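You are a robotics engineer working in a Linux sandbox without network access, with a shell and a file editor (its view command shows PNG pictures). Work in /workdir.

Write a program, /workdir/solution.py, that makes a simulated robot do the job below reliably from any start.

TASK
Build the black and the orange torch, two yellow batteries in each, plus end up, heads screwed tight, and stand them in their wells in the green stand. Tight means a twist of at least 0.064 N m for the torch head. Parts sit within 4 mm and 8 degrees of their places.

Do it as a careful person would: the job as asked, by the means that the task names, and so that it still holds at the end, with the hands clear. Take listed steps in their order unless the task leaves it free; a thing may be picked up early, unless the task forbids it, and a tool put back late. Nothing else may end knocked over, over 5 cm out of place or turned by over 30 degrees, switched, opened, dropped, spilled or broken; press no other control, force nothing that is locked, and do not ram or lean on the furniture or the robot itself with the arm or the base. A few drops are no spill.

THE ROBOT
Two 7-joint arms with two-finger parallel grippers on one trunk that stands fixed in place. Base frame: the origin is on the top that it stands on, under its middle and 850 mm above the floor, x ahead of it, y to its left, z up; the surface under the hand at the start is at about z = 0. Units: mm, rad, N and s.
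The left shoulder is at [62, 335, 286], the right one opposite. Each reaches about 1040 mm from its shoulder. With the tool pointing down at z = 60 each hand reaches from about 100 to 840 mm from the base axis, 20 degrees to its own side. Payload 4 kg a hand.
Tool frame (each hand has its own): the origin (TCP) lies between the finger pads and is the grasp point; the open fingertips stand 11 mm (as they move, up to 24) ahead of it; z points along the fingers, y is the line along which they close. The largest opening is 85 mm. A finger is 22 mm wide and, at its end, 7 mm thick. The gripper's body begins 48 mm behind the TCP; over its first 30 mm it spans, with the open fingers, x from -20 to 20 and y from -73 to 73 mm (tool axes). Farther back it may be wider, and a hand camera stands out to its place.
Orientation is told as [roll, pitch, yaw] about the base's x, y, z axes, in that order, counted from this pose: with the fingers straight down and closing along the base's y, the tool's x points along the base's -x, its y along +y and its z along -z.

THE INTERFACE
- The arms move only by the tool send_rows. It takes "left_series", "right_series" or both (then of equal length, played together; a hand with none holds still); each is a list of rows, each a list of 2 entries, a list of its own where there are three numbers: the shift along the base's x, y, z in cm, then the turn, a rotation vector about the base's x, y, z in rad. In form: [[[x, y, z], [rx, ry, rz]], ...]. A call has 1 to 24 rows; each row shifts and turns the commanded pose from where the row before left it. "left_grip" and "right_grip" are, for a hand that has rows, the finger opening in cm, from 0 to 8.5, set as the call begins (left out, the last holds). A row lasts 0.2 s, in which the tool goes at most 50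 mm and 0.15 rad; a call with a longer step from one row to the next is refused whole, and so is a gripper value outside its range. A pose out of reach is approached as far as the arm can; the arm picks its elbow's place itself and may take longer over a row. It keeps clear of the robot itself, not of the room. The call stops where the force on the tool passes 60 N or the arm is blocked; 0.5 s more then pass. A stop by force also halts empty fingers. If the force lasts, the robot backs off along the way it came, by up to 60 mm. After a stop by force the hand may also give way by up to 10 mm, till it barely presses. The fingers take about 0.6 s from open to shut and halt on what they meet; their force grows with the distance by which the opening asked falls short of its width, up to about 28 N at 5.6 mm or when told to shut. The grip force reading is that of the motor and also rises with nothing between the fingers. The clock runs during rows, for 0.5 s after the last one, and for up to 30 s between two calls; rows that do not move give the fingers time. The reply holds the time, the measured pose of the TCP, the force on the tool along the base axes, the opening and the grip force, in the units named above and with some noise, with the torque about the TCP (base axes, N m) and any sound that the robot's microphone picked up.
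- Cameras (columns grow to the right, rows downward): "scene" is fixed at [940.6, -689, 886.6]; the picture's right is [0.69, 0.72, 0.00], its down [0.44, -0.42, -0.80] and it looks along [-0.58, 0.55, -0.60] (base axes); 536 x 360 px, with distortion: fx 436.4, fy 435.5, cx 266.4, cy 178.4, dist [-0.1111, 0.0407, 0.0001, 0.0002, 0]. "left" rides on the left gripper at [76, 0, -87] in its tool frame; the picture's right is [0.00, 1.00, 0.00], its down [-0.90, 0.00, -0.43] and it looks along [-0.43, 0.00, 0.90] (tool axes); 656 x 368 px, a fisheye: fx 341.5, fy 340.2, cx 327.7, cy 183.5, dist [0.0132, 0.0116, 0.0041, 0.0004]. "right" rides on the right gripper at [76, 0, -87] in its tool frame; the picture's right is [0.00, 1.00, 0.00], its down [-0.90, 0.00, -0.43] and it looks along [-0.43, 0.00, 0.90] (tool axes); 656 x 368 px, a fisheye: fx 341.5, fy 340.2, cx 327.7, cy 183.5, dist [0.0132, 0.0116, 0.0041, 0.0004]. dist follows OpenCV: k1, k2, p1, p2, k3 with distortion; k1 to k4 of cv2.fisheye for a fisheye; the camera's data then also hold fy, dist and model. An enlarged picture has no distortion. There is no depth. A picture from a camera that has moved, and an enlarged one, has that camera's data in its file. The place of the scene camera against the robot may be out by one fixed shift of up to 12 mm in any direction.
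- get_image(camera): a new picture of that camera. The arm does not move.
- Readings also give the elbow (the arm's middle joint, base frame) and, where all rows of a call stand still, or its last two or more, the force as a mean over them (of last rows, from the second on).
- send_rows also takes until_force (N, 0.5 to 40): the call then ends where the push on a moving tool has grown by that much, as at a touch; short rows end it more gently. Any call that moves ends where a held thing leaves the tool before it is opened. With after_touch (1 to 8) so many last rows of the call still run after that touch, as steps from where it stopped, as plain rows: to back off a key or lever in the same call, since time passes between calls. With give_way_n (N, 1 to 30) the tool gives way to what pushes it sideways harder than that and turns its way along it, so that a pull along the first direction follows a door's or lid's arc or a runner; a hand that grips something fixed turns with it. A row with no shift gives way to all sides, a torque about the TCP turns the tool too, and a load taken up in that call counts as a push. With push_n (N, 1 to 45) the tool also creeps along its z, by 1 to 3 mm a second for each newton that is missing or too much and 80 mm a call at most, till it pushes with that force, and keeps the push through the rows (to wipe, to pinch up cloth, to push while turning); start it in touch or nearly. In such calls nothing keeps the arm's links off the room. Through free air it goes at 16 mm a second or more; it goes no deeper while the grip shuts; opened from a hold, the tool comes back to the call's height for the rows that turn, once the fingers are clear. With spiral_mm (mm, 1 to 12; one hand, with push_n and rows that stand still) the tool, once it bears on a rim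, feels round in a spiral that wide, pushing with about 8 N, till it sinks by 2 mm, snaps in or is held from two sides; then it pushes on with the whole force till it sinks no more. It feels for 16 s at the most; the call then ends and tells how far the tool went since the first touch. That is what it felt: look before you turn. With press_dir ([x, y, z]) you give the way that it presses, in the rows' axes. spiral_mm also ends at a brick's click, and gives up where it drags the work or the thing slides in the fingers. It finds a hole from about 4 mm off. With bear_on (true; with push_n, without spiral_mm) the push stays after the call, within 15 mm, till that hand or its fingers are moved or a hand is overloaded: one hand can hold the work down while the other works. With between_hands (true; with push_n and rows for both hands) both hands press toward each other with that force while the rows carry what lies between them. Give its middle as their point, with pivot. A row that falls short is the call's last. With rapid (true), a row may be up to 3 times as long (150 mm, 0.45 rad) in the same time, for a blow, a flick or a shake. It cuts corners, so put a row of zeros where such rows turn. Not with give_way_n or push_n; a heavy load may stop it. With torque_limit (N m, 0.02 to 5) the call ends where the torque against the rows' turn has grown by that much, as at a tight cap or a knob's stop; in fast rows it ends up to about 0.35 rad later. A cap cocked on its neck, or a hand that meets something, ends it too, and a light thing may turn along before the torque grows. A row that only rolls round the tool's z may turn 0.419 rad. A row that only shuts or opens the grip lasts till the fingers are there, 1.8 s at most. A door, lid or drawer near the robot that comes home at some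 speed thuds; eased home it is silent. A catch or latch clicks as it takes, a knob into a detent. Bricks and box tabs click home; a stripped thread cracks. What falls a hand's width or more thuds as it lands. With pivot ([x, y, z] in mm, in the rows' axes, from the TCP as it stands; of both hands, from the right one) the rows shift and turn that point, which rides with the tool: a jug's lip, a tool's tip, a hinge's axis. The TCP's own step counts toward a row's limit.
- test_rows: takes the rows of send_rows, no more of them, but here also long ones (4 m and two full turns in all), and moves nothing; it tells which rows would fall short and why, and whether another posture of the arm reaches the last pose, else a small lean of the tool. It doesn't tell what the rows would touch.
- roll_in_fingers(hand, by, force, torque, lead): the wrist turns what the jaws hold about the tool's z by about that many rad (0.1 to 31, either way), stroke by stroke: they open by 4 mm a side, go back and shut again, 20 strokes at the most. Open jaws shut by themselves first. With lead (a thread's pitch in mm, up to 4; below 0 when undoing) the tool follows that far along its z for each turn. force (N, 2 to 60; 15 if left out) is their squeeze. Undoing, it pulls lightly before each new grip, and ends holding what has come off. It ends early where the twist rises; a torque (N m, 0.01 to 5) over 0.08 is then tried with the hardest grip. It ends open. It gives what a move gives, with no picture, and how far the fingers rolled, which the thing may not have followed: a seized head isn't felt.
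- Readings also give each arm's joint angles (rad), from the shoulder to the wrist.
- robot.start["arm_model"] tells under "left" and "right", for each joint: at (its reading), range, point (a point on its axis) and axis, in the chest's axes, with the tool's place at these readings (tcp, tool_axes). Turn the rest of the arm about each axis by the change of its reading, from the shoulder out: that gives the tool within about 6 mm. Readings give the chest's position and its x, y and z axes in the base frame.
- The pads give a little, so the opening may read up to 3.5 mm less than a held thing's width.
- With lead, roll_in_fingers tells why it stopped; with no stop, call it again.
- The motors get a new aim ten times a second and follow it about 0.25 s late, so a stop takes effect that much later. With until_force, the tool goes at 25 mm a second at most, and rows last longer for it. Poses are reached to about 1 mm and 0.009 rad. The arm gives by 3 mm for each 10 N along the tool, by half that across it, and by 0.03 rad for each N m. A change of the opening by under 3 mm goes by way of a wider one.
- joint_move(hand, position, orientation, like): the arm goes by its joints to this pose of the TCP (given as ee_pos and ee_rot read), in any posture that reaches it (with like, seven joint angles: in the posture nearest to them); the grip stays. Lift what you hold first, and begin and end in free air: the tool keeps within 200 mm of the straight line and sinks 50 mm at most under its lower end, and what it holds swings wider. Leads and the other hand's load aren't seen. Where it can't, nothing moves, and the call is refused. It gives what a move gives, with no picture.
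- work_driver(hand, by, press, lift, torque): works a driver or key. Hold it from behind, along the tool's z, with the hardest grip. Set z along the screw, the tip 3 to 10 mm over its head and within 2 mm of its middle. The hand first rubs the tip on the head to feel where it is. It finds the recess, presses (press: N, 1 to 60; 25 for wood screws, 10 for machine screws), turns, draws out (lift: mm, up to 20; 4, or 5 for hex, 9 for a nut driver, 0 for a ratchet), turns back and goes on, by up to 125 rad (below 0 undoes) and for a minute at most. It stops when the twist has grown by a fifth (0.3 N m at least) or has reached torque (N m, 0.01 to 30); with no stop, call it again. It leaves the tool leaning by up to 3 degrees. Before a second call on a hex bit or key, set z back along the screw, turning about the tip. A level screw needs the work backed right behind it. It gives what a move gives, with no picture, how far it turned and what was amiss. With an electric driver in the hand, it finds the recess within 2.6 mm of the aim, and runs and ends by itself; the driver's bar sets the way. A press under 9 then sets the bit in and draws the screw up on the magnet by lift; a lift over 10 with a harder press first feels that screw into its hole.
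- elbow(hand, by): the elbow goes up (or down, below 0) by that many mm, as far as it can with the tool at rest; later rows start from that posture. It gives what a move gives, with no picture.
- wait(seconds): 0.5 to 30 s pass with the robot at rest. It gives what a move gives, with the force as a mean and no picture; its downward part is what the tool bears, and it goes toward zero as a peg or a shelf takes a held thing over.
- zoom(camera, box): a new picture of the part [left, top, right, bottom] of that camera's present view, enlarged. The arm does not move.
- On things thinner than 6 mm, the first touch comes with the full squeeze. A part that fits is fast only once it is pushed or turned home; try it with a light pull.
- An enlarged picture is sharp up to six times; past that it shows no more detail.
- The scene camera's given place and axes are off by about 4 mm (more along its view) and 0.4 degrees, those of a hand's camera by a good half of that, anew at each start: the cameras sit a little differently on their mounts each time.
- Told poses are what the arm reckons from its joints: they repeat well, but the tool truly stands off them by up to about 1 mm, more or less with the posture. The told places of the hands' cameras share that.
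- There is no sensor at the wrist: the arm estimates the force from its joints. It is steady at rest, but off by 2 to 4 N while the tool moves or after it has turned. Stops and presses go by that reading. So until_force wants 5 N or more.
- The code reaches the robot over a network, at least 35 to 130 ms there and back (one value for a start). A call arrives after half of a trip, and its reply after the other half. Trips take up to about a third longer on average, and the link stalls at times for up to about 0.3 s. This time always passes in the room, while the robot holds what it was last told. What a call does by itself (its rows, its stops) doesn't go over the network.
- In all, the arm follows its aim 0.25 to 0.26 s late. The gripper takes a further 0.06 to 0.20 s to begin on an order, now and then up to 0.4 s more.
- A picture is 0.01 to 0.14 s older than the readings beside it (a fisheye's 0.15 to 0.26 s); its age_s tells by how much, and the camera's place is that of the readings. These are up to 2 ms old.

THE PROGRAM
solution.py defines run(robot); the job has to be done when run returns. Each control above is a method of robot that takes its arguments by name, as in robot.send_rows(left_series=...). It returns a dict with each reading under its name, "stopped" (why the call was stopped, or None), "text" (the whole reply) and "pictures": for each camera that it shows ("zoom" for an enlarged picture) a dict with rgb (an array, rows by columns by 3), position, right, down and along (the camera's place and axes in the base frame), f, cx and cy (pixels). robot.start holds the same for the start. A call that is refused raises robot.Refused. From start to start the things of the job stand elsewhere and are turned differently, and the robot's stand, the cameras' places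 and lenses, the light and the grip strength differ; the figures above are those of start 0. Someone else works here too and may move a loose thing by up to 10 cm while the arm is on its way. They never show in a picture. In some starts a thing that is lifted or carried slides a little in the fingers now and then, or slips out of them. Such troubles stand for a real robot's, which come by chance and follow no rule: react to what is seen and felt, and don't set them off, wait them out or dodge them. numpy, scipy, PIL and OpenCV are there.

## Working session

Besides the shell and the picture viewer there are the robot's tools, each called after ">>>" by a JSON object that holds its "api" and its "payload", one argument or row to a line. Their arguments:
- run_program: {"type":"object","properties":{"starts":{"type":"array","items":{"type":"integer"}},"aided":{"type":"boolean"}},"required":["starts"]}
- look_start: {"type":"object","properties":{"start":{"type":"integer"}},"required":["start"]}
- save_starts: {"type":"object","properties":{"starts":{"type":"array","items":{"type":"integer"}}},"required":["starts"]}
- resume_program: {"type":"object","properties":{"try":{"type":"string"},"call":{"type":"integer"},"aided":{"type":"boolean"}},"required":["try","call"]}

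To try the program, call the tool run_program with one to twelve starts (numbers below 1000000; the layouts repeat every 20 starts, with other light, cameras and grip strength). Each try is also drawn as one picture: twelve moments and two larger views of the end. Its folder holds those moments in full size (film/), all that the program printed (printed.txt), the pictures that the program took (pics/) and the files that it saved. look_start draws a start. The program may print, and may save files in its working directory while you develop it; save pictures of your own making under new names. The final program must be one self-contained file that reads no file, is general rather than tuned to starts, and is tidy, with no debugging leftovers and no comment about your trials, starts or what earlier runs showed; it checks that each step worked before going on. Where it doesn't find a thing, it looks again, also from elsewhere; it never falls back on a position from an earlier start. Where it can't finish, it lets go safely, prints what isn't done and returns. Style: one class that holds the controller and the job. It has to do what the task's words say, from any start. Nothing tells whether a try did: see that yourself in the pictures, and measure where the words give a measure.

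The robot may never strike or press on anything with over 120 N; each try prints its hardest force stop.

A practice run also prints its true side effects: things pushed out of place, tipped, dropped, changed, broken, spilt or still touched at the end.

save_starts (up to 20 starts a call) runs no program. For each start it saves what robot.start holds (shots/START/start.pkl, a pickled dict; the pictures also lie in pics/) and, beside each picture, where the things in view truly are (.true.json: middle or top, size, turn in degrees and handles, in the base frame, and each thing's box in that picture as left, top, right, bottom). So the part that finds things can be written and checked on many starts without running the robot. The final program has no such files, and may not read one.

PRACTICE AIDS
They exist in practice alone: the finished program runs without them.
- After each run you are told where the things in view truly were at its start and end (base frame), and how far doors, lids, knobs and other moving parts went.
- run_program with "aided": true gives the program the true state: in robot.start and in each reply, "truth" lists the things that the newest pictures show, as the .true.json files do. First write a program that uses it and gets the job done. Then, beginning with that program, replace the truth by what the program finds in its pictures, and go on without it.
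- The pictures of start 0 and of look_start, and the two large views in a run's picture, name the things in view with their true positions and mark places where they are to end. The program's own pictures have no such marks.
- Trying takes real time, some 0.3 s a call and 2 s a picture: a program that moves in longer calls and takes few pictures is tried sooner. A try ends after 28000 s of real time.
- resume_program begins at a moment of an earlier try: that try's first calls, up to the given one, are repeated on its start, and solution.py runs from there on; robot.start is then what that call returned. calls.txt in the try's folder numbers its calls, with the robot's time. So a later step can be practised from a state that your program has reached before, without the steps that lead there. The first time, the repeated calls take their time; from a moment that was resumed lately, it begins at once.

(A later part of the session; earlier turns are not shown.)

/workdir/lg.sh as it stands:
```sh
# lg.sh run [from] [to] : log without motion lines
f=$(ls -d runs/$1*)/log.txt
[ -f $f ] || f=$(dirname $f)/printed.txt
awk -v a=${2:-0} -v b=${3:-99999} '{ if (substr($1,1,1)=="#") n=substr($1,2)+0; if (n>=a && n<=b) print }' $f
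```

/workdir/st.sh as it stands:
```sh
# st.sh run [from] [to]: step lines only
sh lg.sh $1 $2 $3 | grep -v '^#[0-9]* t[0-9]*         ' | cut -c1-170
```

>>> {"api": "run_program", "payload": {
  "starts": [52,55,57,60,64,62,63,66,67,68,69,70],
  "aided": true
}}

```text
start 52: the program ran to its end; ended at 759 s after 377 calls; force stops 0; side effects: none; picture: runs/018_start52/film.png
truly, at the start (base frame, mm): torch barrel middle [388.0, 220.0, 162.0], turned -81.0 degrees; long life battery middle [538.0, 162.0, 25.0], turned 114.0 degrees; long life battery middle [121.0, -7.0, 25.0], turned 149.0 degrees; torch barrel middle [47.0, -109.0, 61.0], turned 66.0 degrees; long life battery middle [139.0, -204.0, 25.0], turned -114.0 degrees; long life battery middle [176.0, -69.0, 25.0], turned 141.0 degrees; torch head middle [373.0, 127.0, 51.0], turned -90.0 degrees; torch head middle [242.0, -157.0, 15.0], turned -32.0 degrees; black torch switch middle [370.0, 215.0, 181.0], slid to -0.0 (shut 0.0, open 7.0); torch head middle [550.0, -358.0, 135.0], turned -82.0 degrees; blue torch switch middle [531.0, -360.0, 87.0], slid to 0.0 (shut 0.0, open 7.0); optical fibre middle [399.0, -2.0, 60.0]; alkaline battery middle [347.0, -296.0, 29.0], turned -40.0 degrees; torch head middle [550.0, -423.0, 135.0], turned -102.0 degrees; torch middle [549.0, -358.0, 69.0], turned -82.0 degrees; rechargeable battery middle [295.0, -294.0, 29.0], turned -90.0 degrees
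truly, at the end (base frame, mm): torch barrel middle [445.0, -233.0, 67.0], turned -150.0 degrees; long life battery middle [446.0, -233.0, 47.0], turned 48.0 degrees; long life battery middle [445.0, -233.0, 97.0], turned 118.0 degrees; torch barrel middle [445.0, -317.0, 67.0], turned 167.0 degrees; long life battery middle [444.0, -317.0, 97.0], turned -171.0 degrees; long life battery middle [444.0, -318.0, 47.0], turned -47.0 degrees; torch head middle [445.0, -233.0, 133.0], turned 171.0 degrees; torch head middle [445.0, -317.0, 133.0], turned -104.0 degrees; tester contact slider middle [280.0, -527.0, 40.0], slid to 30.0 (shut 0.0, open 30.0); battery test button middle [242.0, -520.0, 26.0], slid to -0.0 (shut 0.0, open 3.0); acrylic post middle [145.0, 564.0, 39.0], turned -90.0 degrees; battery tester middle [267.0, -485.0, 24.0], turned -90.0 degrees; acrylic post middle [145.0, 516.0, 39.0], turned -90.0 degrees; blackened torch bulb middle [415.0, -500.0, 19.0], turned -90.0 degrees; post holder middle [145.0, 540.0, 10.0], turned -90.0 degrees; torch head middle [550.0, -488.0, 135.0], turned -87.0 degrees
truly, parts that move: black torch switch slides from 0 (shut) to 7 (open) mm: -0 at the start, -0 to -0 on the way, -0 at the end; blue torch switch slides from 0 (shut) to 7 (open) mm: 0 at the start, 0 to 0 on the way, 0 at the end; orange torch switch slides from 0 (shut) to 7 (open) mm: 0 at the start, 0 to 0 on the way, -0 at the end; limit switch roller lever turns from 0 (shut) to 9 (open) degrees: -0 at the start, -0 to 0.3 on the way, -0 at the end; sprung fixture plate slides from 0 (shut) to 4 (open) mm: -0 at the start, -0 to 0.4 on the way, -0 at the end; tester contact slider slides from 0 (shut) to 30 (open) mm: 30 at the start, 30 to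 30 on the way, 30 at the end; battery test button slides from 0 (shut) to 3 (open) mm: -0 at the start, -0 to -0 on the way, -0 at the end; black torch tail spring slides from 0 (shut) to 4 (open) mm: -0 at the start, -0 to -0 on the way, -0 at the end
#186 the black torch did not go into the black well
#200 the black torch did not go into the black well
#373 Both torches are built and stand in their wells.

start 55: the program ran to its end; ended at 545 s after 342 calls; force stops 0; side effects: none; picture: runs/018_start55/film.png
truly, at the start (base frame, mm): torch barrel middle [388.0, 271.0, 162.0], turned -81.0 degrees; long life battery middle [92.0, 7.0, 25.0], turned 58.0 degrees; long life battery middle [243.0, -14.0, 25.0], turned 162.0 degrees; torch barrel middle [264.0, -159.0, 61.0], turned 175.0 degrees; long life battery middle [168.0, -1.0, 25.0], turned 172.0 degrees; long life battery middle [330.0, -108.0, 25.0], turned 88.0 degrees; torch head middle [373.0, 177.0, 51.0], turned -90.0 degrees; torch head middle [256.0, -81.0, 15.0], turned -80.0 degrees; black torch switch middle [370.0, 265.0, 181.0], slid to -0.0 (shut 0.0, open 7.0); orange torch switch middle [265.0, -140.0, 79.0], slid to 0.0 (shut 0.0, open 7.0); optical fibre middle [358.0, 309.0, 106.0]; optical fibre middle [422.0, 274.0, 97.0]; sprung fixture plate middle [374.0, 245.0, 57.0], slid to -0.0 (shut 0.0, open 4.0); limit switch roller lever middle [343.0, 116.0, 26.0], turned to -0.0 degrees (shut 0.0, open 9.0); torch head middle [550.0, -308.0, 135.0], turned -82.0 degrees; alkaline battery middle [347.0, -246.0, 29.0], turned -40.0 degrees
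truly, at the end (base frame, mm): torch barrel middle [444.0, -184.0, 67.0], turned -131.0 degrees; long life battery middle [446.0, -267.0, 97.0], turned 78.0 degrees; torch barrel middle [445.0, -267.0, 67.0], turned -112.0 degrees; long life battery middle [446.0, -267.0, 47.0], turned 88.0 degrees; torch head middle [445.0, -184.0, 133.0], turned -153.0 degrees; torch head middle [446.0, -267.0, 133.0], turned -67.0 degrees; tester contact slider middle [280.0, -477.0, 40.0], slid to 30.0 (shut 0.0, open 30.0); battery test button middle [242.0, -470.0, 26.0], slid to -0.0 (shut 0.0, open 3.0); battery tester middle [268.0, -435.0, 24.0], turned -90.0 degrees; blackened torch bulb middle [415.0, -450.0, 19.0], turned -90.0 degrees; torch head middle [550.0, -438.0, 135.0], turned -87.0 degrees; torch bulb middle [415.0, -410.0, 19.0], turned -90.0 degrees; bulb rack middle [415.0, -430.0, 8.0], turned -90.0 degrees; green torch switch middle [531.0, -439.0, 87.0], slid to 0.0 (shut 0.0, open 7.0); torch bulb middle [415.0, -370.0, 19.0], turned -90.0 degrees; torch head middle [550.0, -372.0, 135.0], turned -102.0 degrees
truly, parts that move: black torch switch slides from 0 (shut) to 7 (open) mm: -0 at the start, -0 to -0 on the way, -0 at the end; orange torch switch slides from 0 (shut) to 7 (open) mm: 0 at the start, 0 to 0 on the way, -0 at the end; sprung fixture plate slides from 0 (shut) to 4 (open) mm: -0 at the start, -0 to 0.5 on the way, -0 at the end; limit switch roller lever turns from 0 (shut) to 9 (open) degrees: -0 at the start, -0 to 0.5 on the way, -0 at the end; red torch switch slides from 0 (shut) to 7 (open) mm: 0 at the start, 0 to 0 on the way, 0 at the end; tester contact slider slides from 0 (shut) to 30 (open) mm: 30 at the start, 30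 to 30 on the way, 30 at the end; battery test button slides from 0 (shut) to 3 (open) mm: -0 at the start, -0 to -0 on the way, -0 at the end; green torch switch slides from 0 (shut) to 7 (open) mm: 0 at the start, 0 to 0 on the way, 0 at the end
#173 the black torch slipped from the left hand
#229 the left hand missed the yellow battery
#231 the yellow battery is not where it was
#314 the orange torch slipped from the left hand
#337 Both torches are built and stand in their wells.

start 57: the program ran to its end; ended at 200 s after 156 calls; force stops 0; side effects: none; picture: runs/018_start57/film.png
truly, at the start (base frame, mm): torch barrel middle [388.0, 170.0, 162.0], turned -81.0 degrees; long life battery middle [168.0, 87.0, 25.0], turned 39.0 degrees; long life battery middle [249.0, -134.0, 25.0], turned -178.0 degrees; torch barrel middle [214.0, -53.0, 61.0], turned 52.0 degrees; long life battery middle [295.0, -174.0, 25.0], turned -2.0 degrees; long life battery middle [348.0, -142.0, 25.0], turned -109.0 degrees; torch head middle [373.0, 77.0, 51.0], turned -90.0 degrees; torch head middle [253.0, -247.0, 15.0], turned -59.0 degrees; black torch switch middle [370.0, 165.0, 181.0], slid to -0.0 (shut 0.0, open 7.0); optical fibre middle [359.0, 209.0, 106.0]; optical fibre middle [422.0, 174.0, 97.0]; torch head middle [550.0, -408.0, 135.0], turned -82.0 degrees; sprung fixture plate middle [374.0, 145.0, 57.0], slid to -0.0 (shut 0.0, open 4.0); alkaline battery middle [347.0, -346.0, 29.0], turned -40.0 degrees; rechargeable battery middle [295.0, -344.0, 29.0], turned -90.0 degrees; torch head middle [550.0, -473.0, 135.0], turned -102.0 degrees
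truly, at the end (base frame, mm): torch barrel middle [388.0, 170.0, 162.0], turned -81.0 degrees; long life battery middle [388.0, 172.0, 145.0], turned 67.0 degrees; long life battery middle [249.0, -134.0, 25.0], turned -178.0 degrees; torch barrel middle [214.0, -53.0, 61.0], turned 52.0 degrees; long life battery middle [295.0, -174.0, 25.0], turned -2.0 degrees; long life battery middle [348.0, -142.0, 25.0], turned -109.0 degrees; torch head middle [373.0, 77.0, 51.0], turned -90.0 degrees; torch head middle [253.0, -247.0, 15.0], turned -59.0 degrees; tester contact slider middle [280.0, -577.0, 40.0], slid to 30.0 (shut 0.0, open 30.0); battery test button middle [242.0, -570.0, 26.0], slid to -0.0 (shut 0.0, open 3.0); battery tester middle [267.0, -535.0, 24.0], turned -90.0 degrees; acrylic post middle [145.0, 514.0, 39.0], turned -90.0 degrees; blackened torch bulb middle [415.0, -550.0, 19.0], turned -90.0 degrees; acrylic post middle [145.0, 466.0, 39.0], turned -90.0 degrees; torch head middle [550.0, -538.0, 135.0], turned -87.0 degrees; torch bulb middle [415.0, -510.0, 19.0], turned -90.0 degrees
truly, parts that move: black torch switch slides from 0 (shut) to 7 (open) mm: -0 at the start, -0 to -0 on the way, 0 at the end; sprung fixture plate slides from 0 (shut) to 4 (open) mm: -0 at the start, -0 to -0 on the way, -0 at the end; red torch switch slides from 0 (shut) to 7 (open) mm: 0 at the start, 0 to 0 on the way, 0 at the end; tester contact slider slides from 0 (shut) to 30 (open) mm: 30 at the start, 30 to 30 on the way, 30 at the end; battery test button slides from 0 (shut) to 3 (open) mm: -0 at the start, -0 to -0 on the way, -0 at the end; limit switch roller lever turns from 0 (shut) to 9 (open) degrees: -0 at the start, -0 to -0 on the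 way, -0 at the end; orange torch switch slides from 0 (shut) to 7 (open) mm: 0 at the start, 0 to 0 on the way, 0 at the end; blue torch switch slides from 0 (shut) to 7 (open) mm: 0 at the start, 0 to 0 on the way, 0 at the end
#76 no hand can grip the yellow battery
#76 no hand can grip the yellow battery
#78 no hand can grip the yellow battery
#152 Stopped: not to be found: yellow battery. Not done: load the black barrel; screw on the black head; stand the black torch in its well; put the orange barrel in the tube; load the orange barrel; screw on the orange head; stand the orange torch in its well.

start 60: the program ran to its end; ended at 594 s after 363 calls; force stops 0; side effects: none; picture: runs/018_start60/film.png
truly, at the start (base frame, mm): torch barrel middle [338.0, 270.0, 162.0], turned -81.0 degrees; long life battery middle [493.0, 229.0, 25.0], turned -31.0 degrees; long life battery middle [284.0, -174.0, 25.0], turned -2.0 degrees; torch barrel middle [287.0, -124.0, 61.0], turned -67.0 degrees; long life battery middle [71.0, -133.0, 25.0], turned 52.0 degrees; long life battery middle [157.0, 161.0, 25.0], turned 106.0 degrees; torch head middle [323.0, 177.0, 51.0], turned -90.0 degrees; torch head middle [207.0, -97.0, 15.0], turned -87.0 degrees; inspection lamp switch middle [475.0, -98.0, 441.0], turned to -18.0 degrees (shut -18.0, open 18.0); torch head middle [500.0, -308.0, 135.0], turned -82.0 degrees; torch head middle [500.0, -373.0, 135.0], turned -102.0 degrees; black torch switch middle [320.0, 265.0, 181.0], slid to -0.0 (shut 0.0, open 7.0); torch head middle [500.0, -438.0, 135.0], turned -87.0 degrees; red torch switch middle [481.0, -369.0, 87.0], slid to 0.0 (shut 0.0, open 7.0); torch middle [499.0, -308.0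, 69.0], turned -82.0 degrees; torch middle [499.0, -372.0, 69.0], turned -102.0 degrees
truly, at the end (base frame, mm): torch barrel middle [394.0, -183.0, 67.0], turned -149.0 degrees; long life battery middle [394.0, -184.0, 47.0], turned 150.0 degrees; torch barrel middle [395.0, -267.0, 67.0], turned -136.0 degrees; torch head middle [394.0, -184.0, 133.0], turned 172.0 degrees; torch head middle [396.0, -268.0, 133.0], turned -96.0 degrees; tester contact slider middle [230.0, -477.0, 40.0], slid to 30.0 (shut 0.0, open 30.0); torch head middle [500.0, -438.0, 135.0], turned -87.0 degrees; battery test button middle [192.0, -470.0, 26.0], slid to -0.0 (shut 0.0, open 3.0); blackened torch bulb middle [365.0, -450.0, 19.0], turned -90.0 degrees; acrylic post middle [95.0, 566.0, 39.0], turned -90.0 degrees; acrylic post middle [95.0, 614.0, 39.0], turned -90.0 degrees; green torch switch middle [481.0, -439.0, 87.0], slid to 0.0 (shut 0.0, open 7.0); battery tester middle [217.0, -435.0, 24.0], turned -90.0 degrees; optical fibre middle [309.0, 309.0, 106.0]; torch bulb middle [365.0, -410.0, 19.0], turned -90.0 degrees; bulb rack middle [365.0, -430.0, 8.0], turned -90.0 degrees
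truly, parts that move: inspection lamp switch turns from -18 (shut) to 18 (open) degrees: -18 at the start, -18 to -18 on the way, -18 at the end; black torch switch slides from 0 (shut) to 7 (open) mm: -0 at the start, -0 to -0 on the way, 0 at the end; red torch switch slides from 0 (shut) to 7 (open) mm: 0 at the start, 0 to 0 on the way, 0 at the end; orange torch switch slides from 0 (shut) to 7 (open) mm: 0 at the start, 0 to 0 on the way, 0 at the end; sprung fixture plate slides from 0 (shut) to 4 (open) mm: -0 at the start, -0 to 0.6 on the way, -0 at the end; blue torch switch slides from 0 (shut) to 7 (open) mm: 0 at the start, 0 to 0 on the way, 0 at the end; limit switch roller lever turns from 0 (shut) to 9 (open) degrees: -0 at the start, -0 to 0.7 on the way, -0 at the end; tester contact slider slides from 0 (shut) to 30 (open) mm: 30 at the start, 30 to 30 on the way, 30 at the end
#95 the yellow battery slipped from the left hand
#98 the yellow battery is not where it was
#168 joint_move was refused: it found no way there; nothing moved
#358 Both torches are built and stand in their wells.

start 64: the program ran to its end; ended at 515 s after 308 calls; force stops 0; side effects: none; picture: runs/018_start64/film.png
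truly, at the start (base frame, mm): torch barrel middle [388.0, 221.0, 162.0], turned -81.0 degrees; long life battery middle [276.0, 70.0, 25.0], turned -44.0 degrees; long life battery middle [247.0, -125.0, 25.0], turned 55.0 degrees; torch barrel middle [165.0, -126.0, 61.0], turned 114.0 degrees; long life battery middle [284.0, -70.0, 25.0], turned 7.0 degrees; long life battery middle [430.0, -152.0, 25.0], turned -62.0 degrees; torch head middle [373.0, 127.0, 51.0], turned -90.0 degrees; torch head middle [260.0, -195.0, 15.0], turned -99.0 degrees; inspection lamp switch middle [525.0, -148.0, 441.0], turned to -18.0 degrees (shut -18.0, open 18.0); black torch switch middle [370.0, 215.0, 181.0], slid to -0.0 (shut 0.0, open 7.0); optical fibre middle [358.0, 259.0, 106.0]; optical fibre middle [422.0, 224.0, 97.0]; sprung fixture plate middle [374.0, 195.0, 57.0], slid to -0.0 (shut 0.0, open 4.0); orange torch switch middle [183.0, -119.0, 79.0], slid to 0.0 (shut 0.0, open 7.0); limit switch roller lever middle [343.0, 66.0, 26.0], turned to -0.0 degrees (shut 0.0, open 9.0); torch head middle [550.0, -358.0, 135.0], turned -82.0 degrees
truly, at the end (base frame, mm): torch barrel middle [446.0, -233.0, 67.0], turned -149.0 degrees; long life battery middle [445.0, -234.0, 47.0], turned -111.0 degrees; long life battery middle [445.0, -318.0, 97.0], turned 62.0 degrees; torch barrel middle [445.0, -317.0, 67.0], turned -121.0 degrees; long life battery middle [445.0, -234.0, 97.0], turned -32.0 degrees; long life battery middle [445.0, -318.0, 47.0], turned -70.0 degrees; torch head middle [446.0, -233.0, 133.0], turned 169.0 degrees; torch head middle [445.0, -317.0, 133.0], turned -32.0 degrees; tester contact slider middle [280.0, -527.0, 40.0], slid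 to 30.0 (shut 0.0, open 30.0); battery test button middle [242.0, -520.0, 26.0], slid to -0.0 (shut 0.0, open 3.0); acrylic post middle [145.0, 564.0, 39.0], turned -90.0 degrees; battery tester middle [268.0, -485.0, 24.0], turned -90.0 degrees; acrylic post middle [145.0, 516.0, 39.0], turned -90.0 degrees; blackened torch bulb middle [415.0, -500.0, 19.0], turned -90.0 degrees; torch head middle [550.0, -488.0, 135.0], turned -87.0 degrees; post holder middle [145.0, 540.0, 10.0], turned -90.0 degrees
truly, parts that move: inspection lamp switch turns from -18 (shut) to 18 (open) degrees: -18 at the start, -18 to -18 on the way, -18 at the end; black torch switch slides from 0 (shut) to 7 (open) mm: -0 at the start, -0 to -0 on the way, 0 at the end; sprung fixture plate slides from 0 (shut) to 4 (open) mm: -0 at the start, -0 to 0.2 on the way, -0 at the end; orange torch switch slides from 0 (shut) to 7 (open) mm: 0 at the start, 0 to 0 on the way, -0 at the end; limit switch roller lever turns from 0 (shut) to 9 (open) degrees: -0 at the start, -0 to 0.1 on the way, -0 at the end; tester contact slider slides from 0 (shut) to 30 (open) mm: 30 at the start, 30 to 30 on the way, 30 at the end; battery test button slides from 0 (shut) to 3 (open) mm: -0 at the start, -0 to -0 on the way, -0 at the end
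#306 Both torches are built and stand in their wells.

start 62: the program ran to its end; ended at 197 s after 156 calls; force stops 0; side effects: none; picture: runs/018_start62/film.png
truly, at the start (base frame, mm): torch barrel middle [388.0, 120.0, 162.0], turned -81.0 degrees; long life battery middle [209.0, -205.0, 25.0], turned 78.0 degrees; long life battery middle [401.0, -267.0, 25.0], turned -93.0 degrees; torch barrel middle [228.0, -124.0, 61.0], turned 7.0 degrees; long life battery middle [29.0, -126.0, 25.0], turned 64.0 degrees; long life battery middle [285.0, 50.0, 25.0], turned 89.0 degrees; torch head middle [373.0, 27.0, 51.0], turned -90.0 degrees; torch head middle [273.0, -277.0, 15.0], turned -61.0 degrees; black torch switch middle [370.0, 115.0, 181.0], slid to -0.0 (shut 0.0, open 7.0); torch head middle [550.0, -458.0, 135.0], turned -82.0 degrees; optical fibre middle [422.0, 124.0, 97.0]; torch head middle [550.0, -523.0, 135.0], turned -102.0 degrees; alkaline battery middle [347.0, -396.0, 29.0], turned -40.0 degrees; torch middle [549.0, -458.0, 69.0], turned -82.0 degrees; red torch switch middle [531.0, -519.0, 87.0], slid to 0.0 (shut 0.0, open 7.0); optical fibre middle [358.0, 159.0, 106.0]
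truly, at the end (base frame, mm): 
truly, parts that move: black torch switch slides from 0 (shut) to 7 (open) mm: -0 at the start, -0 to -0 on the way, -0 at the end; red torch switch slides from 0 (shut) to 7 (open) mm: 0 at the start, 0 to 0 on the way, 0 at the end; sprung fixture plate slides from 0 (shut) to 4 (open) mm: -0 at the start, -0 to -0 on the way, -0 at the end; orange torch switch slides from 0 (shut) to 7 (open) mm: 0 at the start, 0 to 0 on the way, 0 at the end; blue torch switch slides from 0 (shut) to 7 (open) mm: 0 at the start, 0 to 0 on the way, 0 at the end; tester contact slider slides from 0 (shut) to 30 (open) mm: 30 at the start, 30 to 30 on the way, 30 at the end; battery test button slides from 0 (shut) to 3 (open) mm: -0 at the start, -0 to -0 on the way, -0 at the end; limit switch roller lever turns from 0 (shut) to 9 (open) degrees: -0 at the start, -0 to -0 on the way, -0 at the end
#75 the yellow battery slipped from the left hand
#153 Stopped: not to be found: yellow battery. Not done: load the black barrel; screw on the black head; stand the black torch in its well; put the orange barrel in the tube; load the orange barrel; screw on the orange head; stand the orange torch in its well.

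start 63: the program ran to its end; ended at 549 s after 338 calls; force stops 0; side effects: none; picture: runs/018_start63/film.png
truly, at the start (base frame, mm): torch barrel middle [338.0, 271.0, 162.0], turned -81.0 degrees; long life battery middle [119.0, -51.0, 25.0], turned 20.0 degrees; long life battery middle [215.0, 48.0, 25.0], turned 21.0 degrees; torch barrel middle [299.0, -130.0, 61.0], turned -44.0 degrees; long life battery middle [213.0, 200.0, 25.0], turned 135.0 degrees; long life battery middle [28.0, -136.0, 25.0], turned 139.0 degrees; torch head middle [323.0, 177.0, 51.0], turned -90.0 degrees; torch head middle [259.0, -57.0, 15.0], turned -81.0 degrees; optical fibre middle [350.0, 48.0, 60.0]; black torch switch middle [320.0, 265.0, 181.0], slid to -0.0 (shut 0.0, open 7.0); limit switch roller lever middle [293.0, 116.0, 26.0], turned to -0.0 degrees (shut 0.0, open 9.0); torch bulb middle [565.0, -43.0, 40.0], turned 160.0 degrees; optical fibre middle [308.0, 309.0, 106.0]; optical fibre middle [372.0, 274.0, 97.0]; banana plug middle [448.0, 159.0, 6.0], turned -62.0 degrees; sprung fixture plate middle [324.0, 245.0, 57.0], slid to -0.0 (shut 0.0, open 4.0)
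truly, at the end (base frame, mm): torch barrel middle [395.0, -183.0, 67.0], turned -99.0 degrees; long life battery middle [396.0, -269.0, 47.0], turned -79.0 degrees; long life battery middle [396.0, -184.0, 97.0], turned 57.0 degrees; torch barrel middle [395.0, -267.0, 67.0], turned -121.0 degrees; long life battery middle [396.0, -184.0, 47.0], turned -173.0 degrees; long life battery middle [396.0, -268.0, 97.0], turned 10.0 degrees; torch head middle [396.0, -183.0, 133.0], turned -156.0 degrees; torch head middle [396.0, -268.0, 133.0], turned 164.0 degrees; tester contact slider middle [230.0, -477.0, 40.0], slid to 30.0 (shut 0.0, open 30.0); battery test button middle [192.0, -470.0, 26.0], slid to -0.0 (shut 0.0, open 3.0); torch head middle [500.0, -438.0, 135.0], turned -87.0 degrees; blackened torch bulb middle [365.0, -450.0, 19.0], turned -90.0 degrees; acrylic post middle [95.0, 566.0, 39.0], turned -90.0 degrees; acrylic post middle [95.0, 614.0, 39.0], turned -90.0 degrees; green torch switch middle [481.0, -439.0, 87.0], slid to 0.0 (shut 0.0, open 7.0); battery tester middle [218.0, -435.0, 24.0], turned -90.0 degrees
truly, parts that move: black torch switch slides from 0 (shut) to 7 (open) mm: -0 at the start, -0 to -0 on the way, -0 at the end; limit switch roller lever turns from 0 (shut) to 9 (open) degrees: -0 at the start, -0 to -0 on the way, -0 at the end; sprung fixture plate slides from 0 (shut) to 4 (open) mm: -0 at the start, -0 to 0.1 on the way, -0 at the end; orange torch switch slides from 0 (shut) to 7 (open) mm: 0 at the start, 0 to 0 on the way, -0 at the end; inspection lamp switch turns from -18 (shut) to 18 (open) degrees: -18 at the start, -18 to -18 on the way, -18 at the end; blue torch switch slides from 0 (shut) to 7 (open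) mm: 0 at the start, 0 to 0 on the way, 0 at the end; red torch switch slides from 0 (shut) to 7 (open) mm: 0 at the start, 0 to 0 on the way, 0 at the end; tester contact slider slides from 0 (shut) to 30 (open) mm: 30 at the start, 30 to 30 on the way, 30 at the end
#69 the left hand missed the yellow battery
#71 the yellow battery is not where it was
#184 the black torch slipped from the right hand
#195 the black torch slipped from the right hand
#336 Both torches are built and stand in their wells.

start 66: the program ran to its end; ended at 571 s after 337 calls; force stops 0; side effects: none; picture: runs/018_start66/film.png
truly, at the start (base frame, mm): torch barrel middle [338.0, 270.0, 162.0], turned -81.0 degrees; long life battery middle [57.0, -163.0, 25.0], turned 114.0 degrees; long life battery middle [302.0, -149.0, 25.0], turned 4.0 degrees; torch barrel middle [110.0, 34.0, 61.0], turned 146.0 degrees; long life battery middle [266.0, -29.0, 25.0], turned -51.0 degrees; long life battery middle [311.0, -96.0, 25.0], turned -18.0 degrees; torch head middle [323.0, 177.0, 51.0], turned -90.0 degrees; torch head middle [238.0, -112.0, 15.0], turned -76.0 degrees; inspection lamp switch middle [475.0, -98.0, 441.0], turned to -18.0 degrees (shut -18.0, open 18.0); black torch switch middle [320.0, 265.0, 181.0], slid to -0.0 (shut 0.0, open 7.0); optical fibre middle [350.0, 48.0, 60.0]; torch head middle [500.0, -308.0, 135.0], turned -82.0 degrees; optical fibre middle [372.0, 274.0, 97.0]; optical fibre middle [309.0, 309.0, 106.0]; alkaline battery middle [297.0, -246.0, 29.0], turned -40.0 degrees; blue torch switch middle [481.0, -310.0, 87.0], slid to 0.0 (shut 0.0, open 7.0)
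truly, at the end (base frame, mm): torch barrel middle [394.0, -184.0, 67.0], turned -120.0 degrees; long life battery middle [395.0, -268.0, 97.0], turned 130.0 degrees; long life battery middle [395.0, -268.0, 47.0], turned -8.0 degrees; torch barrel middle [395.0, -267.0, 67.0], turned -135.0 degrees; long life battery middle [395.0, -185.0, 47.0], turned -44.0 degrees; long life battery middle [395.0, -185.0, 97.0], turned -31.0 degrees; torch head middle [395.0, -184.0, 133.0], turned 8.0 degrees; torch head middle [395.0, -267.0, 133.0], turned -87.0 degrees; tester contact slider middle [230.0, -477.0, 40.0], slid to 30.0 (shut 0.0, open 30.0); battery test button middle [192.0, -470.0, 26.0], slid to -0.0 (shut 0.0, open 3.0); torch head middle [500.0, -438.0, 135.0], turned -87.0 degrees; blackened torch bulb middle [365.0, -450.0, 19.0], turned -90.0 degrees; acrylic post middle [95.0, 566.0, 39.0], turned -90.0 degrees; acrylic post middle [95.0, 614.0, 39.0], turned -90.0 degrees; green torch switch middle [481.0, -439.0, 87.0], slid to 0.0 (shut 0.0, open 7.0); battery tester middle [217.0, -435.0, 24.0], turned -90.0 degrees
truly, parts that move: inspection lamp switch turns from -18 (shut) to 18 (open) degrees: -18 at the start, -18 to -18 on the way, -18 at the end; black torch switch slides from 0 (shut) to 7 (open) mm: -0 at the start, -0 to -0 on the way, -0 at the end; blue torch switch slides from 0 (shut) to 7 (open) mm: 0 at the start, 0 to 0 on the way, 0 at the end; orange torch switch slides from 0 (shut) to 7 (open) mm: 0 at the start, 0 to 0 on the way, -0 at the end; sprung fixture plate slides from 0 (shut) to 4 (open) mm: -0 at the start, -0 to 0.5 on the way, -0 at the end; limit switch roller lever turns from 0 (shut) to 9 (open) degrees: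 -0 at the start, -0 to 0.5 on the way, -0 at the end; red torch switch slides from 0 (shut) to 7 (open) mm: 0 at the start, 0 to 0 on the way, 0 at the end; tester contact slider slides from 0 (shut) to 30 (open) mm: 30 at the start, 30 to 30 on the way, 30 at the end
#333 Both torches are built and stand in their wells.

start 67: the program ran to its end; ended at 487 s after 302 calls; force stops 0; side effects: none; picture: runs/018_start67/film.png
truly, at the start (base frame, mm): torch barrel middle [388.0, 170.0, 162.0], turned -81.0 degrees; long life battery middle [311.0, -90.0, 25.0], turned 112.0 degrees; long life battery middle [320.0, -242.0, 25.0], turned -50.0 degrees; torch barrel middle [132.0, -226.0, 61.0], turned 130.0 degrees; long life battery middle [145.0, -113.0, 25.0], turned -26.0 degrees; long life battery middle [262.0, 66.0, 25.0], turned 155.0 degrees; torch head middle [373.0, 77.0, 51.0], turned -90.0 degrees; torch head middle [263.0, -176.0, 15.0], turned -89.0 degrees; black torch switch middle [370.0, 165.0, 181.0], slid to -0.0 (shut 0.0, open 7.0); inspection lamp switch middle [525.0, -198.0, 441.0], turned to -18.0 degrees (shut -18.0, open 18.0); optical fibre middle [422.0, 174.0, 97.0]; optical fibre middle [359.0, 209.0, 106.0]; sprung fixture plate middle [374.0, 145.0, 57.0], slid to -0.0 (shut 0.0, open 4.0); optical fibre middle [399.0, -52.0, 60.0]; banana plug middle [498.0, 59.0, 6.0], turned -62.0 degrees; limit switch roller lever middle [343.0, 15.0, 26.0], turned to -0.0 degrees (shut 0.0, open 9.0)
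truly, at the end (base frame, mm): torch barrel middle [446.0, -283.0, 67.0], turned -136.0 degrees; long life battery middle [446.0, -284.0, 97.0], turned 84.0 degrees; long life battery middle [445.0, -368.0, 97.0], turned -73.0 degrees; torch barrel middle [445.0, -367.0, 67.0], turned -150.0 degrees; long life battery middle [445.0, -368.0, 47.0], turned -72.0 degrees; long life battery middle [446.0, -284.0, 47.0], turned 97.0 degrees; torch head middle [446.0, -283.0, 133.0], turned 156.0 degrees; torch head middle [445.0, -367.0, 133.0], turned -97.0 degrees; tester contact slider middle [280.0, -577.0, 40.0], slid to 30.0 (shut 0.0, open 30.0); battery test button middle [242.0, -570.0, 26.0], slid to -0.0 (shut 0.0, open 3.0); battery tester middle [267.0, -535.0, 24.0], turned -90.0 degrees; acrylic post middle [145.0, 514.0, 39.0], turned -90.0 degrees; blackened torch bulb middle [415.0, -550.0, 19.0], turned -90.0 degrees; acrylic post middle [145.0, 466.0, 39.0], turned -90.0 degrees; torch head middle [550.0, -538.0, 135.0], turned -87.0 degrees; torch bulb middle [415.0, -510.0, 19.0], turned -90.0 degrees
truly, parts that move: black torch switch slides from 0 (shut) to 7 (open) mm: -0 at the start, -0 to -0 on the way, -0 at the end; inspection lamp switch turns from -18 (shut) to 18 (open) degrees: -18 at the start, -18 to -18 on the way, -18 at the end; sprung fixture plate slides from 0 (shut) to 4 (open) mm: -0 at the start, -0 to 0.1 on the way, -0 at the end; limit switch roller lever turns from 0 (shut) to 9 (open) degrees: -0 at the start, -0 to -0 on the way, -0 at the end; orange torch switch slides from 0 (shut) to 7 (open) mm: 0 at the start, 0 to 0 on the way, -0 at the end; blue torch switch slides from 0 (shut) to 7 (open) mm: 0 at the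 start, 0 to 0 on the way, 0 at the end; red torch switch slides from 0 (shut) to 7 (open) mm: 0 at the start, 0 to 0 on the way, 0 at the end; tester contact slider slides from 0 (shut) to 30 (open) mm: 30 at the start, 30 to 30 on the way, 30 at the end
#300 Both torches are built and stand in their wells.

start 68: the program ran to its end; ended at 516 s after 370 calls; force stops 0; side effects: none; picture: runs/018_start68/film.png
truly, at the start (base frame, mm): torch barrel middle [338.0, 270.0, 162.0], turned -81.0 degrees; long life battery middle [474.0, 6.0, 25.0], turned -96.0 degrees; long life battery middle [207.0, 262.0, 25.0], turned 89.0 degrees; torch barrel middle [74.0, -69.0, 61.0], turned 121.0 degrees; long life battery middle [186.0, 198.0, 25.0], turned -39.0 degrees; long life battery middle [150.0, 45.0, 25.0], turned -2.0 degrees; torch head middle [323.0, 177.0, 51.0], turned -90.0 degrees; torch head middle [153.0, -151.0, 15.0], turned -87.0 degrees; optical fibre middle [350.0, 48.0, 60.0]; optical fibre middle [439.0, -48.0, 56.0]; black torch switch middle [320.0, 265.0, 181.0], slid to -0.0 (shut 0.0, open 7.0); limit switch roller lever middle [293.0, 115.0, 26.0], turned to -0.0 degrees (shut 0.0, open 9.0); torch bulb middle [565.0, -43.0, 40.0], turned 160.0 degrees; optical fibre middle [372.0, 274.0, 97.0]; banana plug middle [448.0, 159.0, 6.0], turned -62.0 degrees; sprung fixture plate middle [324.0, 245.0, 57.0], slid to -0.0 (shut 0.0, open 4.0)
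truly, at the end (base frame, mm): torch barrel middle [394.0, -184.0, 67.0], turned -135.0 degrees; long life battery middle [474.0, 6.0, 25.0], turned -96.0 degrees; long life battery middle [394.0, -185.0, 47.0], turned 32.0 degrees; torch barrel middle [338.0, 270.0, 162.0], turned -83.0 degrees; long life battery middle [394.0, -184.0, 97.0], turned -118.0 degrees; long life battery middle [150.0, 45.0, 25.0], turned -2.0 degrees; torch head middle [394.0, -184.0, 133.0], turned -174.0 degrees; torch head middle [153.0, -151.0, 15.0], turned -87.0 degrees; tester contact slider middle [230.0, -477.0, 40.0], slid to 30.0 (shut 0.0, open 30.0); torch head middle [500.0, -438.0, 135.0], turned -87.0 degrees; battery test button middle [192.0, -470.0, 26.0], slid to -0.0 (shut 0.0, open 3.0); blackened torch bulb middle [365.0, -450.0, 19.0], turned -90.0 degrees; acrylic post middle [95.0, 566.0, 39.0], turned -90.0 degrees; acrylic post middle [95.0, 614.0, 39.0], turned -90.0 degrees; green torch switch middle [481.0, -439.0, 87.0], slid to 0.0 (shut 0.0, open 7.0); battery tester middle [217.0, -435.0, 24.0], turned -90.0 degrees
truly, parts that move: black torch switch slides from 0 (shut) to 7 (open) mm: -0 at the start, -0 to -0 on the way, -0 at the end; limit switch roller lever turns from 0 (shut) to 9 (open) degrees: -0 at the start, -0 to -0 on the way, -0 at the end; sprung fixture plate slides from 0 (shut) to 4 (open) mm: -0 at the start, -0 to -0 on the way, -0 at the end; orange torch switch slides from 0 (shut) to 7 (open) mm: 0 at the start, 0 to 0 on the way, -0 at the end; blue torch switch slides from 0 (shut) to 7 (open) mm: 0 at the start, 0 to 0 on the way, 0 at the end; red torch switch slides from 0 (shut) to 7 (open) mm: 0 at the start, 0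 to 0 on the way, 0 at the end; tester contact slider slides from 0 (shut) to 30 (open) mm: 30 at the start, 30 to 30 on the way, 30 at the end; battery test button slides from 0 (shut) to 3 (open) mm: -0 at the start, -0 to -0 on the way, -0 at the end
#211 the right hand met something beside the yellow battery
#218 the right hand met something beside the yellow battery
#227 the right hand met something beside the yellow battery
#236 the right hand met something beside the yellow battery
#243 the right hand met something beside the yellow battery
#357 the right hand met something beside the yellow battery
#366 the right hand met something beside the yellow battery
#366 Stopped: the yellow battery could not be put into the orange rim. Not done: load the

start 69: the program ran to its end; ended at 549 s after 322 calls; force stops 0; side effects: none; picture: runs/018_start69/film.png
truly, at the start (base frame, mm): torch barrel middle [338.0, 370.0, 162.0], turned -81.0 degrees; long life battery middle [67.0, 159.0, 25.0], turned -150.0 degrees; long life battery middle [267.0, -40.0, 25.0], turned -173.0 degrees; torch barrel middle [-40.0, 97.0, 61.0], turned 127.0 degrees; long life battery middle [265.0, 47.0, 25.0], turned 135.0 degrees; long life battery middle [213.0, 207.0, 25.0], turned 134.0 degrees; torch head middle [323.0, 277.0, 51.0], turned -90.0 degrees; torch head middle [146.0, -41.0, 15.0], turned -52.0 degrees; inspection lamp switch middle [475.0, 2.0, 441.0], turned to -18.0 degrees (shut -18.0, open 18.0); black torch switch middle [320.0, 365.0, 181.0], slid to -0.0 (shut 0.0, open 7.0); torch head middle [500.0, -208.0, 135.0], turned -82.0 degrees; optical fibre middle [372.0, 374.0, 97.0]; optical fibre middle [309.0, 409.0, 106.0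]; blue torch switch middle [481.0, -210.0, 87.0], slid to 0.0 (shut 0.0, open 7.0); alkaline battery middle [297.0, -146.0, 29.0], turned -40.0 degrees; sprung fixture plate middle [324.0, 345.0, 57.0], slid to -0.0 (shut 0.0, open 4.0)
truly, at the end (base frame, mm): torch barrel middle [396.0, -83.0, 67.0], turned 179.0 degrees; long life battery middle [395.0, -167.0, 47.0], turned -110.0 degrees; long life battery middle [395.0, -167.0, 97.0], turned -174.0 degrees; torch barrel middle [395.0, -166.0, 67.0], turned -134.0 degrees; long life battery middle [395.0, -84.0, 97.0], turned 84.0 degrees; long life battery middle [395.0, -84.0, 47.0], turned 58.0 degrees; torch head middle [396.0, -84.0, 133.0], turned 155.0 degrees; torch head middle [395.0, -166.0, 133.0], turned -28.0 degrees; optical fibre middle [309.0, 409.0, 106.0]; tester contact slider middle [230.0, -377.0, 40.0], slid to 30.0 (shut 0.0, open 30.0); acrylic post middle [95.0, 666.0, 39.0], turned -90.0 degrees; sprung fixture plate middle [324.0, 345.0, 57.0], slid to -0.0 (shut 0.0, open 4.0); acrylic post middle [95.0, 714.0, 39.0], turned -90.0 degrees; battery test button middle [192.0, -370.0, 26.0], slid to -0.0 (shut 0.0, open 3.0); torch head middle [500.0, -338.0, 135.0], turned -87.0 degrees; post holder middle [95.0, 690.0, 10.0], turned -90.0 degrees
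truly, parts that move: inspection lamp switch turns from -18 (shut) to 18 (open) degrees: -18 at the start, -18 to -18 on the way, -18 at the end; black torch switch slides from 0 (shut) to 7 (open) mm: -0 at the start, -0 to 0.1 on the way, -0 at the end; blue torch switch slides from 0 (shut) to 7 (open) mm: 0 at the start, 0 to 0 on the way, 0 at the end; sprung fixture plate slides from 0 (shut) to 4 (open) mm: -0 at the start, -0 to 0.7 on the way, -0 at the end; limit switch roller lever turns from 0 (shut) to 9 (open) degrees: -0 at the start, -0 to 1 on the way, -0 at the end; tester contact slider slides from 0 (shut) to 30 (open) mm: 30 at the start, 30 to 30 on the way, 30 at the end; battery test button slides from 0 (shut) to 3 (open) mm: -0 at the start, -0 to -0 on the way, -0 at the end; orange torch switch slides from 0 (shut) to 7 (open) mm: 0 at the start, 0 to 0 on the way, -0 at the end
#319 Both torches are built and stand in their wells.

start 70: the program ran to its end; ended at 555 s after 324 calls; force stops 0; side effects: none; picture: runs/018_start70/film.png
truly, at the start (base frame, mm): torch barrel middle [388.0, 320.0, 162.0], turned -81.0 degrees; long life battery middle [45.0, 73.0, 25.0], turned 19.0 degrees; long life battery middle [90.0, -32.0, 25.0], turned 17.0 degrees; torch barrel middle [202.0, 95.0, 61.0], turned 53.0 degrees; long life battery middle [103.0, -84.0, 25.0], turned -177.0 degrees; long life battery middle [363.0, -27.0, 25.0], turned -121.0 degrees; torch head middle [373.0, 227.0, 51.0], turned -90.0 degrees; torch head middle [276.0, -99.0, 15.0], turned -50.0 degrees; black torch switch middle [370.0, 315.0, 181.0], slid to -0.0 (shut 0.0, open 7.0); inspection lamp switch middle [525.0,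 -48.0, 441.0], turned to -18.0 degrees (shut -18.0, open 18.0); optical fibre middle [359.0, 359.0, 106.0]; optical fibre middle [422.0, 324.0, 97.0]; sprung fixture plate middle [374.0, 295.0, 57.0], slid to -0.0 (shut 0.0, open 4.0); torch head middle [550.0, -258.0, 135.0], turned -82.0 degrees; alkaline battery middle [347.0, -196.0, 29.0], turned -40.0 degrees; limit switch roller lever middle [343.0, 165.0, 26.0], turned to -0.0 degrees (shut 0.0, open 9.0)
truly, at the end (base frame, mm): torch barrel middle [445.0, -133.0, 67.0], turned 150.0 degrees; long life battery middle [443.0, -133.0, 97.0], turned 81.0 degrees; long life battery middle [447.0, -218.0, 47.0], turned 133.0 degrees; torch barrel middle [446.0, -218.0, 67.0], turned -30.0 degrees; long life battery middle [447.0, -218.0, 97.0], turned -62.0 degrees; long life battery middle [443.0, -133.0, 47.0], turned 154.0 degrees; torch head middle [444.0, -133.0, 133.0], turned 142.0 degrees; torch head middle [446.0, -218.0, 133.0], turned 44.0 degrees; acrylic post middle [145.0, 616.0, 39.0], turned -90.0 degrees; tester contact slider middle [280.0, -427.0, 40.0], slid to 30.0 (shut 0.0, open 30.0); optical fibre middle [359.0, 359.0, 106.0]; acrylic post middle [145.0, 664.0, 39.0], turned -90.0 degrees; battery test button middle [242.0, -420.0, 26.0], slid to -0.0 (shut 0.0, open 3.0); post holder middle [145.0, 640.0, 10.0], turned -90.0 degrees; battery tester middle [267.0, -385.0, 24.0], turned -90.0 degrees; blackened torch bulb middle [415.0, -400.0, 19.0], turned -90.0 degrees
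truly, parts that move: black torch switch slides from 0 (shut) to 7 (open) mm: -0 at the start, -0 to -0 on the way, -0 at the end; inspection lamp switch turns from -18 (shut) to 18 (open) degrees: -18 at the start, -18 to -18 on the way, -18 at the end; sprung fixture plate slides from 0 (shut) to 4 (open) mm: -0 at the start, -0 to 0.4 on the way, -0 at the end; limit switch roller lever turns from 0 (shut) to 9 (open) degrees: -0 at the start, -0 to 0.5 on the way, -0 at the end; orange torch switch slides from 0 (shut) to 7 (open) mm: 0 at the start, 0 to 0 on the way, -0 at the end; blue torch switch slides from 0 (shut) to 7 (open) mm: 0 at the start, 0 to 0 on the way, 0 at the end; red torch switch slides from 0 (shut) to 7 (open) mm: 0 at the start, 0 to 0 on the way, 0 at the end; tester contact slider slides from 0 (shut) to 30 (open) mm: 30 at the start, 30 to 30 on the way, 30 at the end
#319 Both torches are built and stand in their wells.
```

```bash
cd /workdir; sh st.sh 018_start57 55 156 | head -90
```

```text
#55 t68    examine left <yellow battery [166.44  85.79  50.  ] [ 0. -0.  1.]>
#56 t68       fit yellow battery top [170.9   85.22  49.99] axis [ 0. -0.  1.] share 0.91 n 149
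#56 t68       fit yellow battery top [171.4   85.36   0.02] axis [-0.  0. -1.] share 0.65 n 141
#56 t68     key None
#56 t68    plan_grasp <yellow battery [170.91  85.22  50.  ] [ 0. -0.  1.]> <seat black rim [393.2  162.89 221.4 ]>
#56 t68     = <grasp left [170.91  85.22  53.03] z[-0.26  0.   -0.97] x[ 0.97  0.   -0.26] o46.0 True>
#60 t73    take left <yellow battery [170.91  85.22  50.  ] [ 0. -0.  1.]> <yellow battery [170.91  85.22  50.  ] [ 0. -0.  1.]>
#61 t74     = True
#62 t76   insert left <seat black rim [393.2  162.89 221.4 ]>
#64 t79    gauge left
#65 t79       fit yellow battery top [400.27 152.43 307.76] axis [ 0.11 -0.11  0.99] share 0.96 n 133
#65 t79     = True
#65 t79     hold <yellow battery [1.65 0.25 4.03] [-0.23 -0.   -0.97]> None
#66 t79       fit black rim top [393.4  163.17 221.41] axis [ 0.07 -0.12  0.99] share 0.89 n 104
#68 t82    lower left <seat black rim [393.41 163.17 221.42]> 24.00
#69 t85     = 24.82
#71 t87   count_batteries <black barrel [393.2  162.89 221.4 ] [ 0.07 -0.12  0.99]>
#73 t89       fit black rim top [393.48 162.66 221.37] axis [ 0.07 -0.12  0.99] share 0.98 n 139
#73 t89    = 1
#73 t89  bring <yellow battery [ 345.44 -141.32   50.  ] [-0. -0.  1.]> <seat black rim [393.48 162.66 221.36]> .
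#73 t89   pick <yellow battery [ 345.44 -141.32   50.  ] [-0. -0.  1.]> <seat black rim [393.48 162.66 221.36]>
#73 t89    plan_grasp <yellow battery [ 345.44 -141.32   50.  ] [-0. -0.  1.]> <seat black rim [393.48 162.66 221.36]>
#73 t89     = <grasp left [ 345.43 -141.32   53.28] z[-0.43 -0.25 -0.87] x[ 0.75  0.43 -0.5 ] o46.0 True>
#75 t93    examine left <yellow battery [ 345.44 -141.32   50.  ] [-0. -0.  1.]>
#76 t93       fit yellow battery top [ 351.71 -141.47   49.97] axis [ 0. -0.  1.] share 0.81 n 159
#76 t93       fit yellow battery top [ 352.42 -140.94    0.01] axis [ 0.  0. -1.] share 0.58 n 149
#76 t93     key None
#76 t93    plan_grasp <yellow battery [ 351.74 -141.46   50.  ] [-0. -0.  1.]> <seat black rim [393.48 162.66 221.36]>
no hand can grip the yellow battery
#76 t93   pick <yellow battery [ 351.74 -141.46   50.  ] [-0. -0.  1.]> <seat black rim [393.48 162.66 221.36]>
#76 t93    plan_grasp <yellow battery [ 351.74 -141.46   50.  ] [-0. -0.  1.]> <seat black rim [393.48 162.66 221.36]>
no hand can grip the yellow battery
#76 t93   pick <yellow battery None [-0. -0.  1.]> <seat black rim [393.48 162.66 221.36]>
#76 t93    search [<yellow battery None [-0. -0.  1.]>]
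#77 t93     recognise left [ 360. -136.   25.] [<yellow battery None [-0. -0.  1.]>] 16
#78 t93       fit yellow battery top [ 349.57 -142.95   47.33] axis [0. 0. 1.] share 0.77 n 159
#78 t93      = True
#78 t93    plan_grasp <yellow battery [ 351.8  -141.58   50.  ] [0. 0. 1.]> <seat black rim [393.48 162.66 221.36]>
no hand can grip the yellow battery
#78 t93   pick <yellow battery None [0. 0. 1.]> <seat black rim [393.48 162.66 221.36]>
#78 t93    search [<yellow battery None [0. 0. 1.]>]
#79 t93     recognise left [ 360. -136.   25.] [<yellow battery None [0. 0. 1.]>] 16
#80 t93       fit yellow battery top [ 349.56 -142.85   47.37] axis [0. 0. 1.] share 0.79 n 159
#80 t93      = False
#85 t104     recognise left [ 336. -150.   25.] [<yellow battery None [0. 0. 1.]>] 16
#86 t104       fit yellow battery top [ 347.88 -142.93   48.98] axis [-0. -0.  1.] share 0.97 n 149
#86 t104       fit yellow battery top [ 346.31 -143.57    0.55] axis [ 0.  0. -1.] share 0.77 n 145
#86 t104       fit yellow battery top [ 371.52 -136.88   12.94] axis [0.98 0.2  0.01] share 0.45 n 173
#86 t104      = False
#86 t104     recognise left [294. 120.  25.] [<yellow battery None [0. 0. 1.]>] 16
#87 t104      = False
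#87 t104     recognise left [264. 270.  25.] [<yellow battery None [0. 0. 1.]>] 16
#88 t104      = False
#88 t104     recognise left [290.  92.  25.] [<yellow battery None [0. 0. 1.]>] 16
#89 t104      = False
#89 t104     recognise left [284.  62.  25.] [<yellow battery None [0. 0. 1.]>] 16
#90 t104       fit yellow battery top [293.62  69.34  13.01] axis [ 0.16  0.99 -0.  ] share 0.49 n 167
#90 t104      = False
#90 t104     recognise left [276. 232.  25.] [<yellow battery None [0. 0. 1.]>] 16
#91 t104       fit yellow battery top [291.57 249.16  12.98] axis [-0.29  0.96  0.01] share 0.53 n 97
#91 t104      = False
#96 t116     recognise left [ 362. -136.   25.] [<yellow battery None [0. 0. 1.]>] 16
#97 t116       fit yellow battery top [ 349.05 -142.26   48.73] axis [0. 0. 1.] share 0.97 n 151
#97 t116       fit yellow battery top [ 370.51 -131.77   86.  ] axis [ 0. -0.  1.] share 0.50 n 151
#97 t116       fit yellow battery top [ 351.24 -141.32    1.25] axis [-0. -0. -1.] share 0.67 n 147
#97 t116       fit yellow battery top [ 371.25 -131.39   35.23] axis [ 0. -0. -1.] share 0.50 n 147
#97 t116      = False
#99 t120     recognise left [304.  90.  25.] [<yellow battery None [0. 0. 1.]>] 16
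#100 t120      = False
#103 t126     recognise left [ 344. -154.   25.] [<yellow battery None [0. 0. 1.]>] 16
#104 t126       fit yellow battery top [ 347.48 -143.02   49.24] axis [-0. -0.  1.] share 0.97 n 149
#104 t126       fit yellow battery top [ 346.82 -144.54    0.71] axis [ 0.  0. -1.] share 0.70 n 145
#104 t126      = False
#104 t126     recognise left [292.  48.  25.] [<yellow battery None [0. 0. 1.]>] 16
#105 t126       fit yellow battery top [275.11  54.76  12.96] axis [-0.45  0.89 -0.  ] share 0.49 n 167
#105 t126      = False
#105 t126     recognise left [322.  -2.  25.] [<yellow battery None [0. 0. 1.]>] 16
#106 t126       fit yellow battery top [334.68 -27.71  -0.26] axis [ 0.  0. -1.] share 0.46 n 157
#106 t126      = False
#109 t131     recognise left [280. 274.  25.] [<yellow battery None [0. 0. 1.]>] 16
#110 t131      = False
#112 t134     recognise left [280. 288.  25.] [<yellow battery None [0. 0. 1.]>] 16
#113 t134       fit yellow battery top [272.15 312.62  -0.72] axis [ 0.  0. -1.] share 0.49 n 159
#113 t134      = False
#113 t134     recognise left [286. 260.  25.] [<yellow battery None [0. 0. 1.]>] 16
#114 t134      = False
#114 t134     recognise left [298.  70.  25.] [<yellow battery None [0. 0. 1.]>] 16
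#115 t134      = False
#115 t134     recognise left [296. 226.  25.] [<yellow battery None [0. 0. 1.]>] 16
#116 t134       fit yellow battery top [288.64 259.22  12.94] axis [ 0.01  1.   -0.  ] share 0.57 n 171
```

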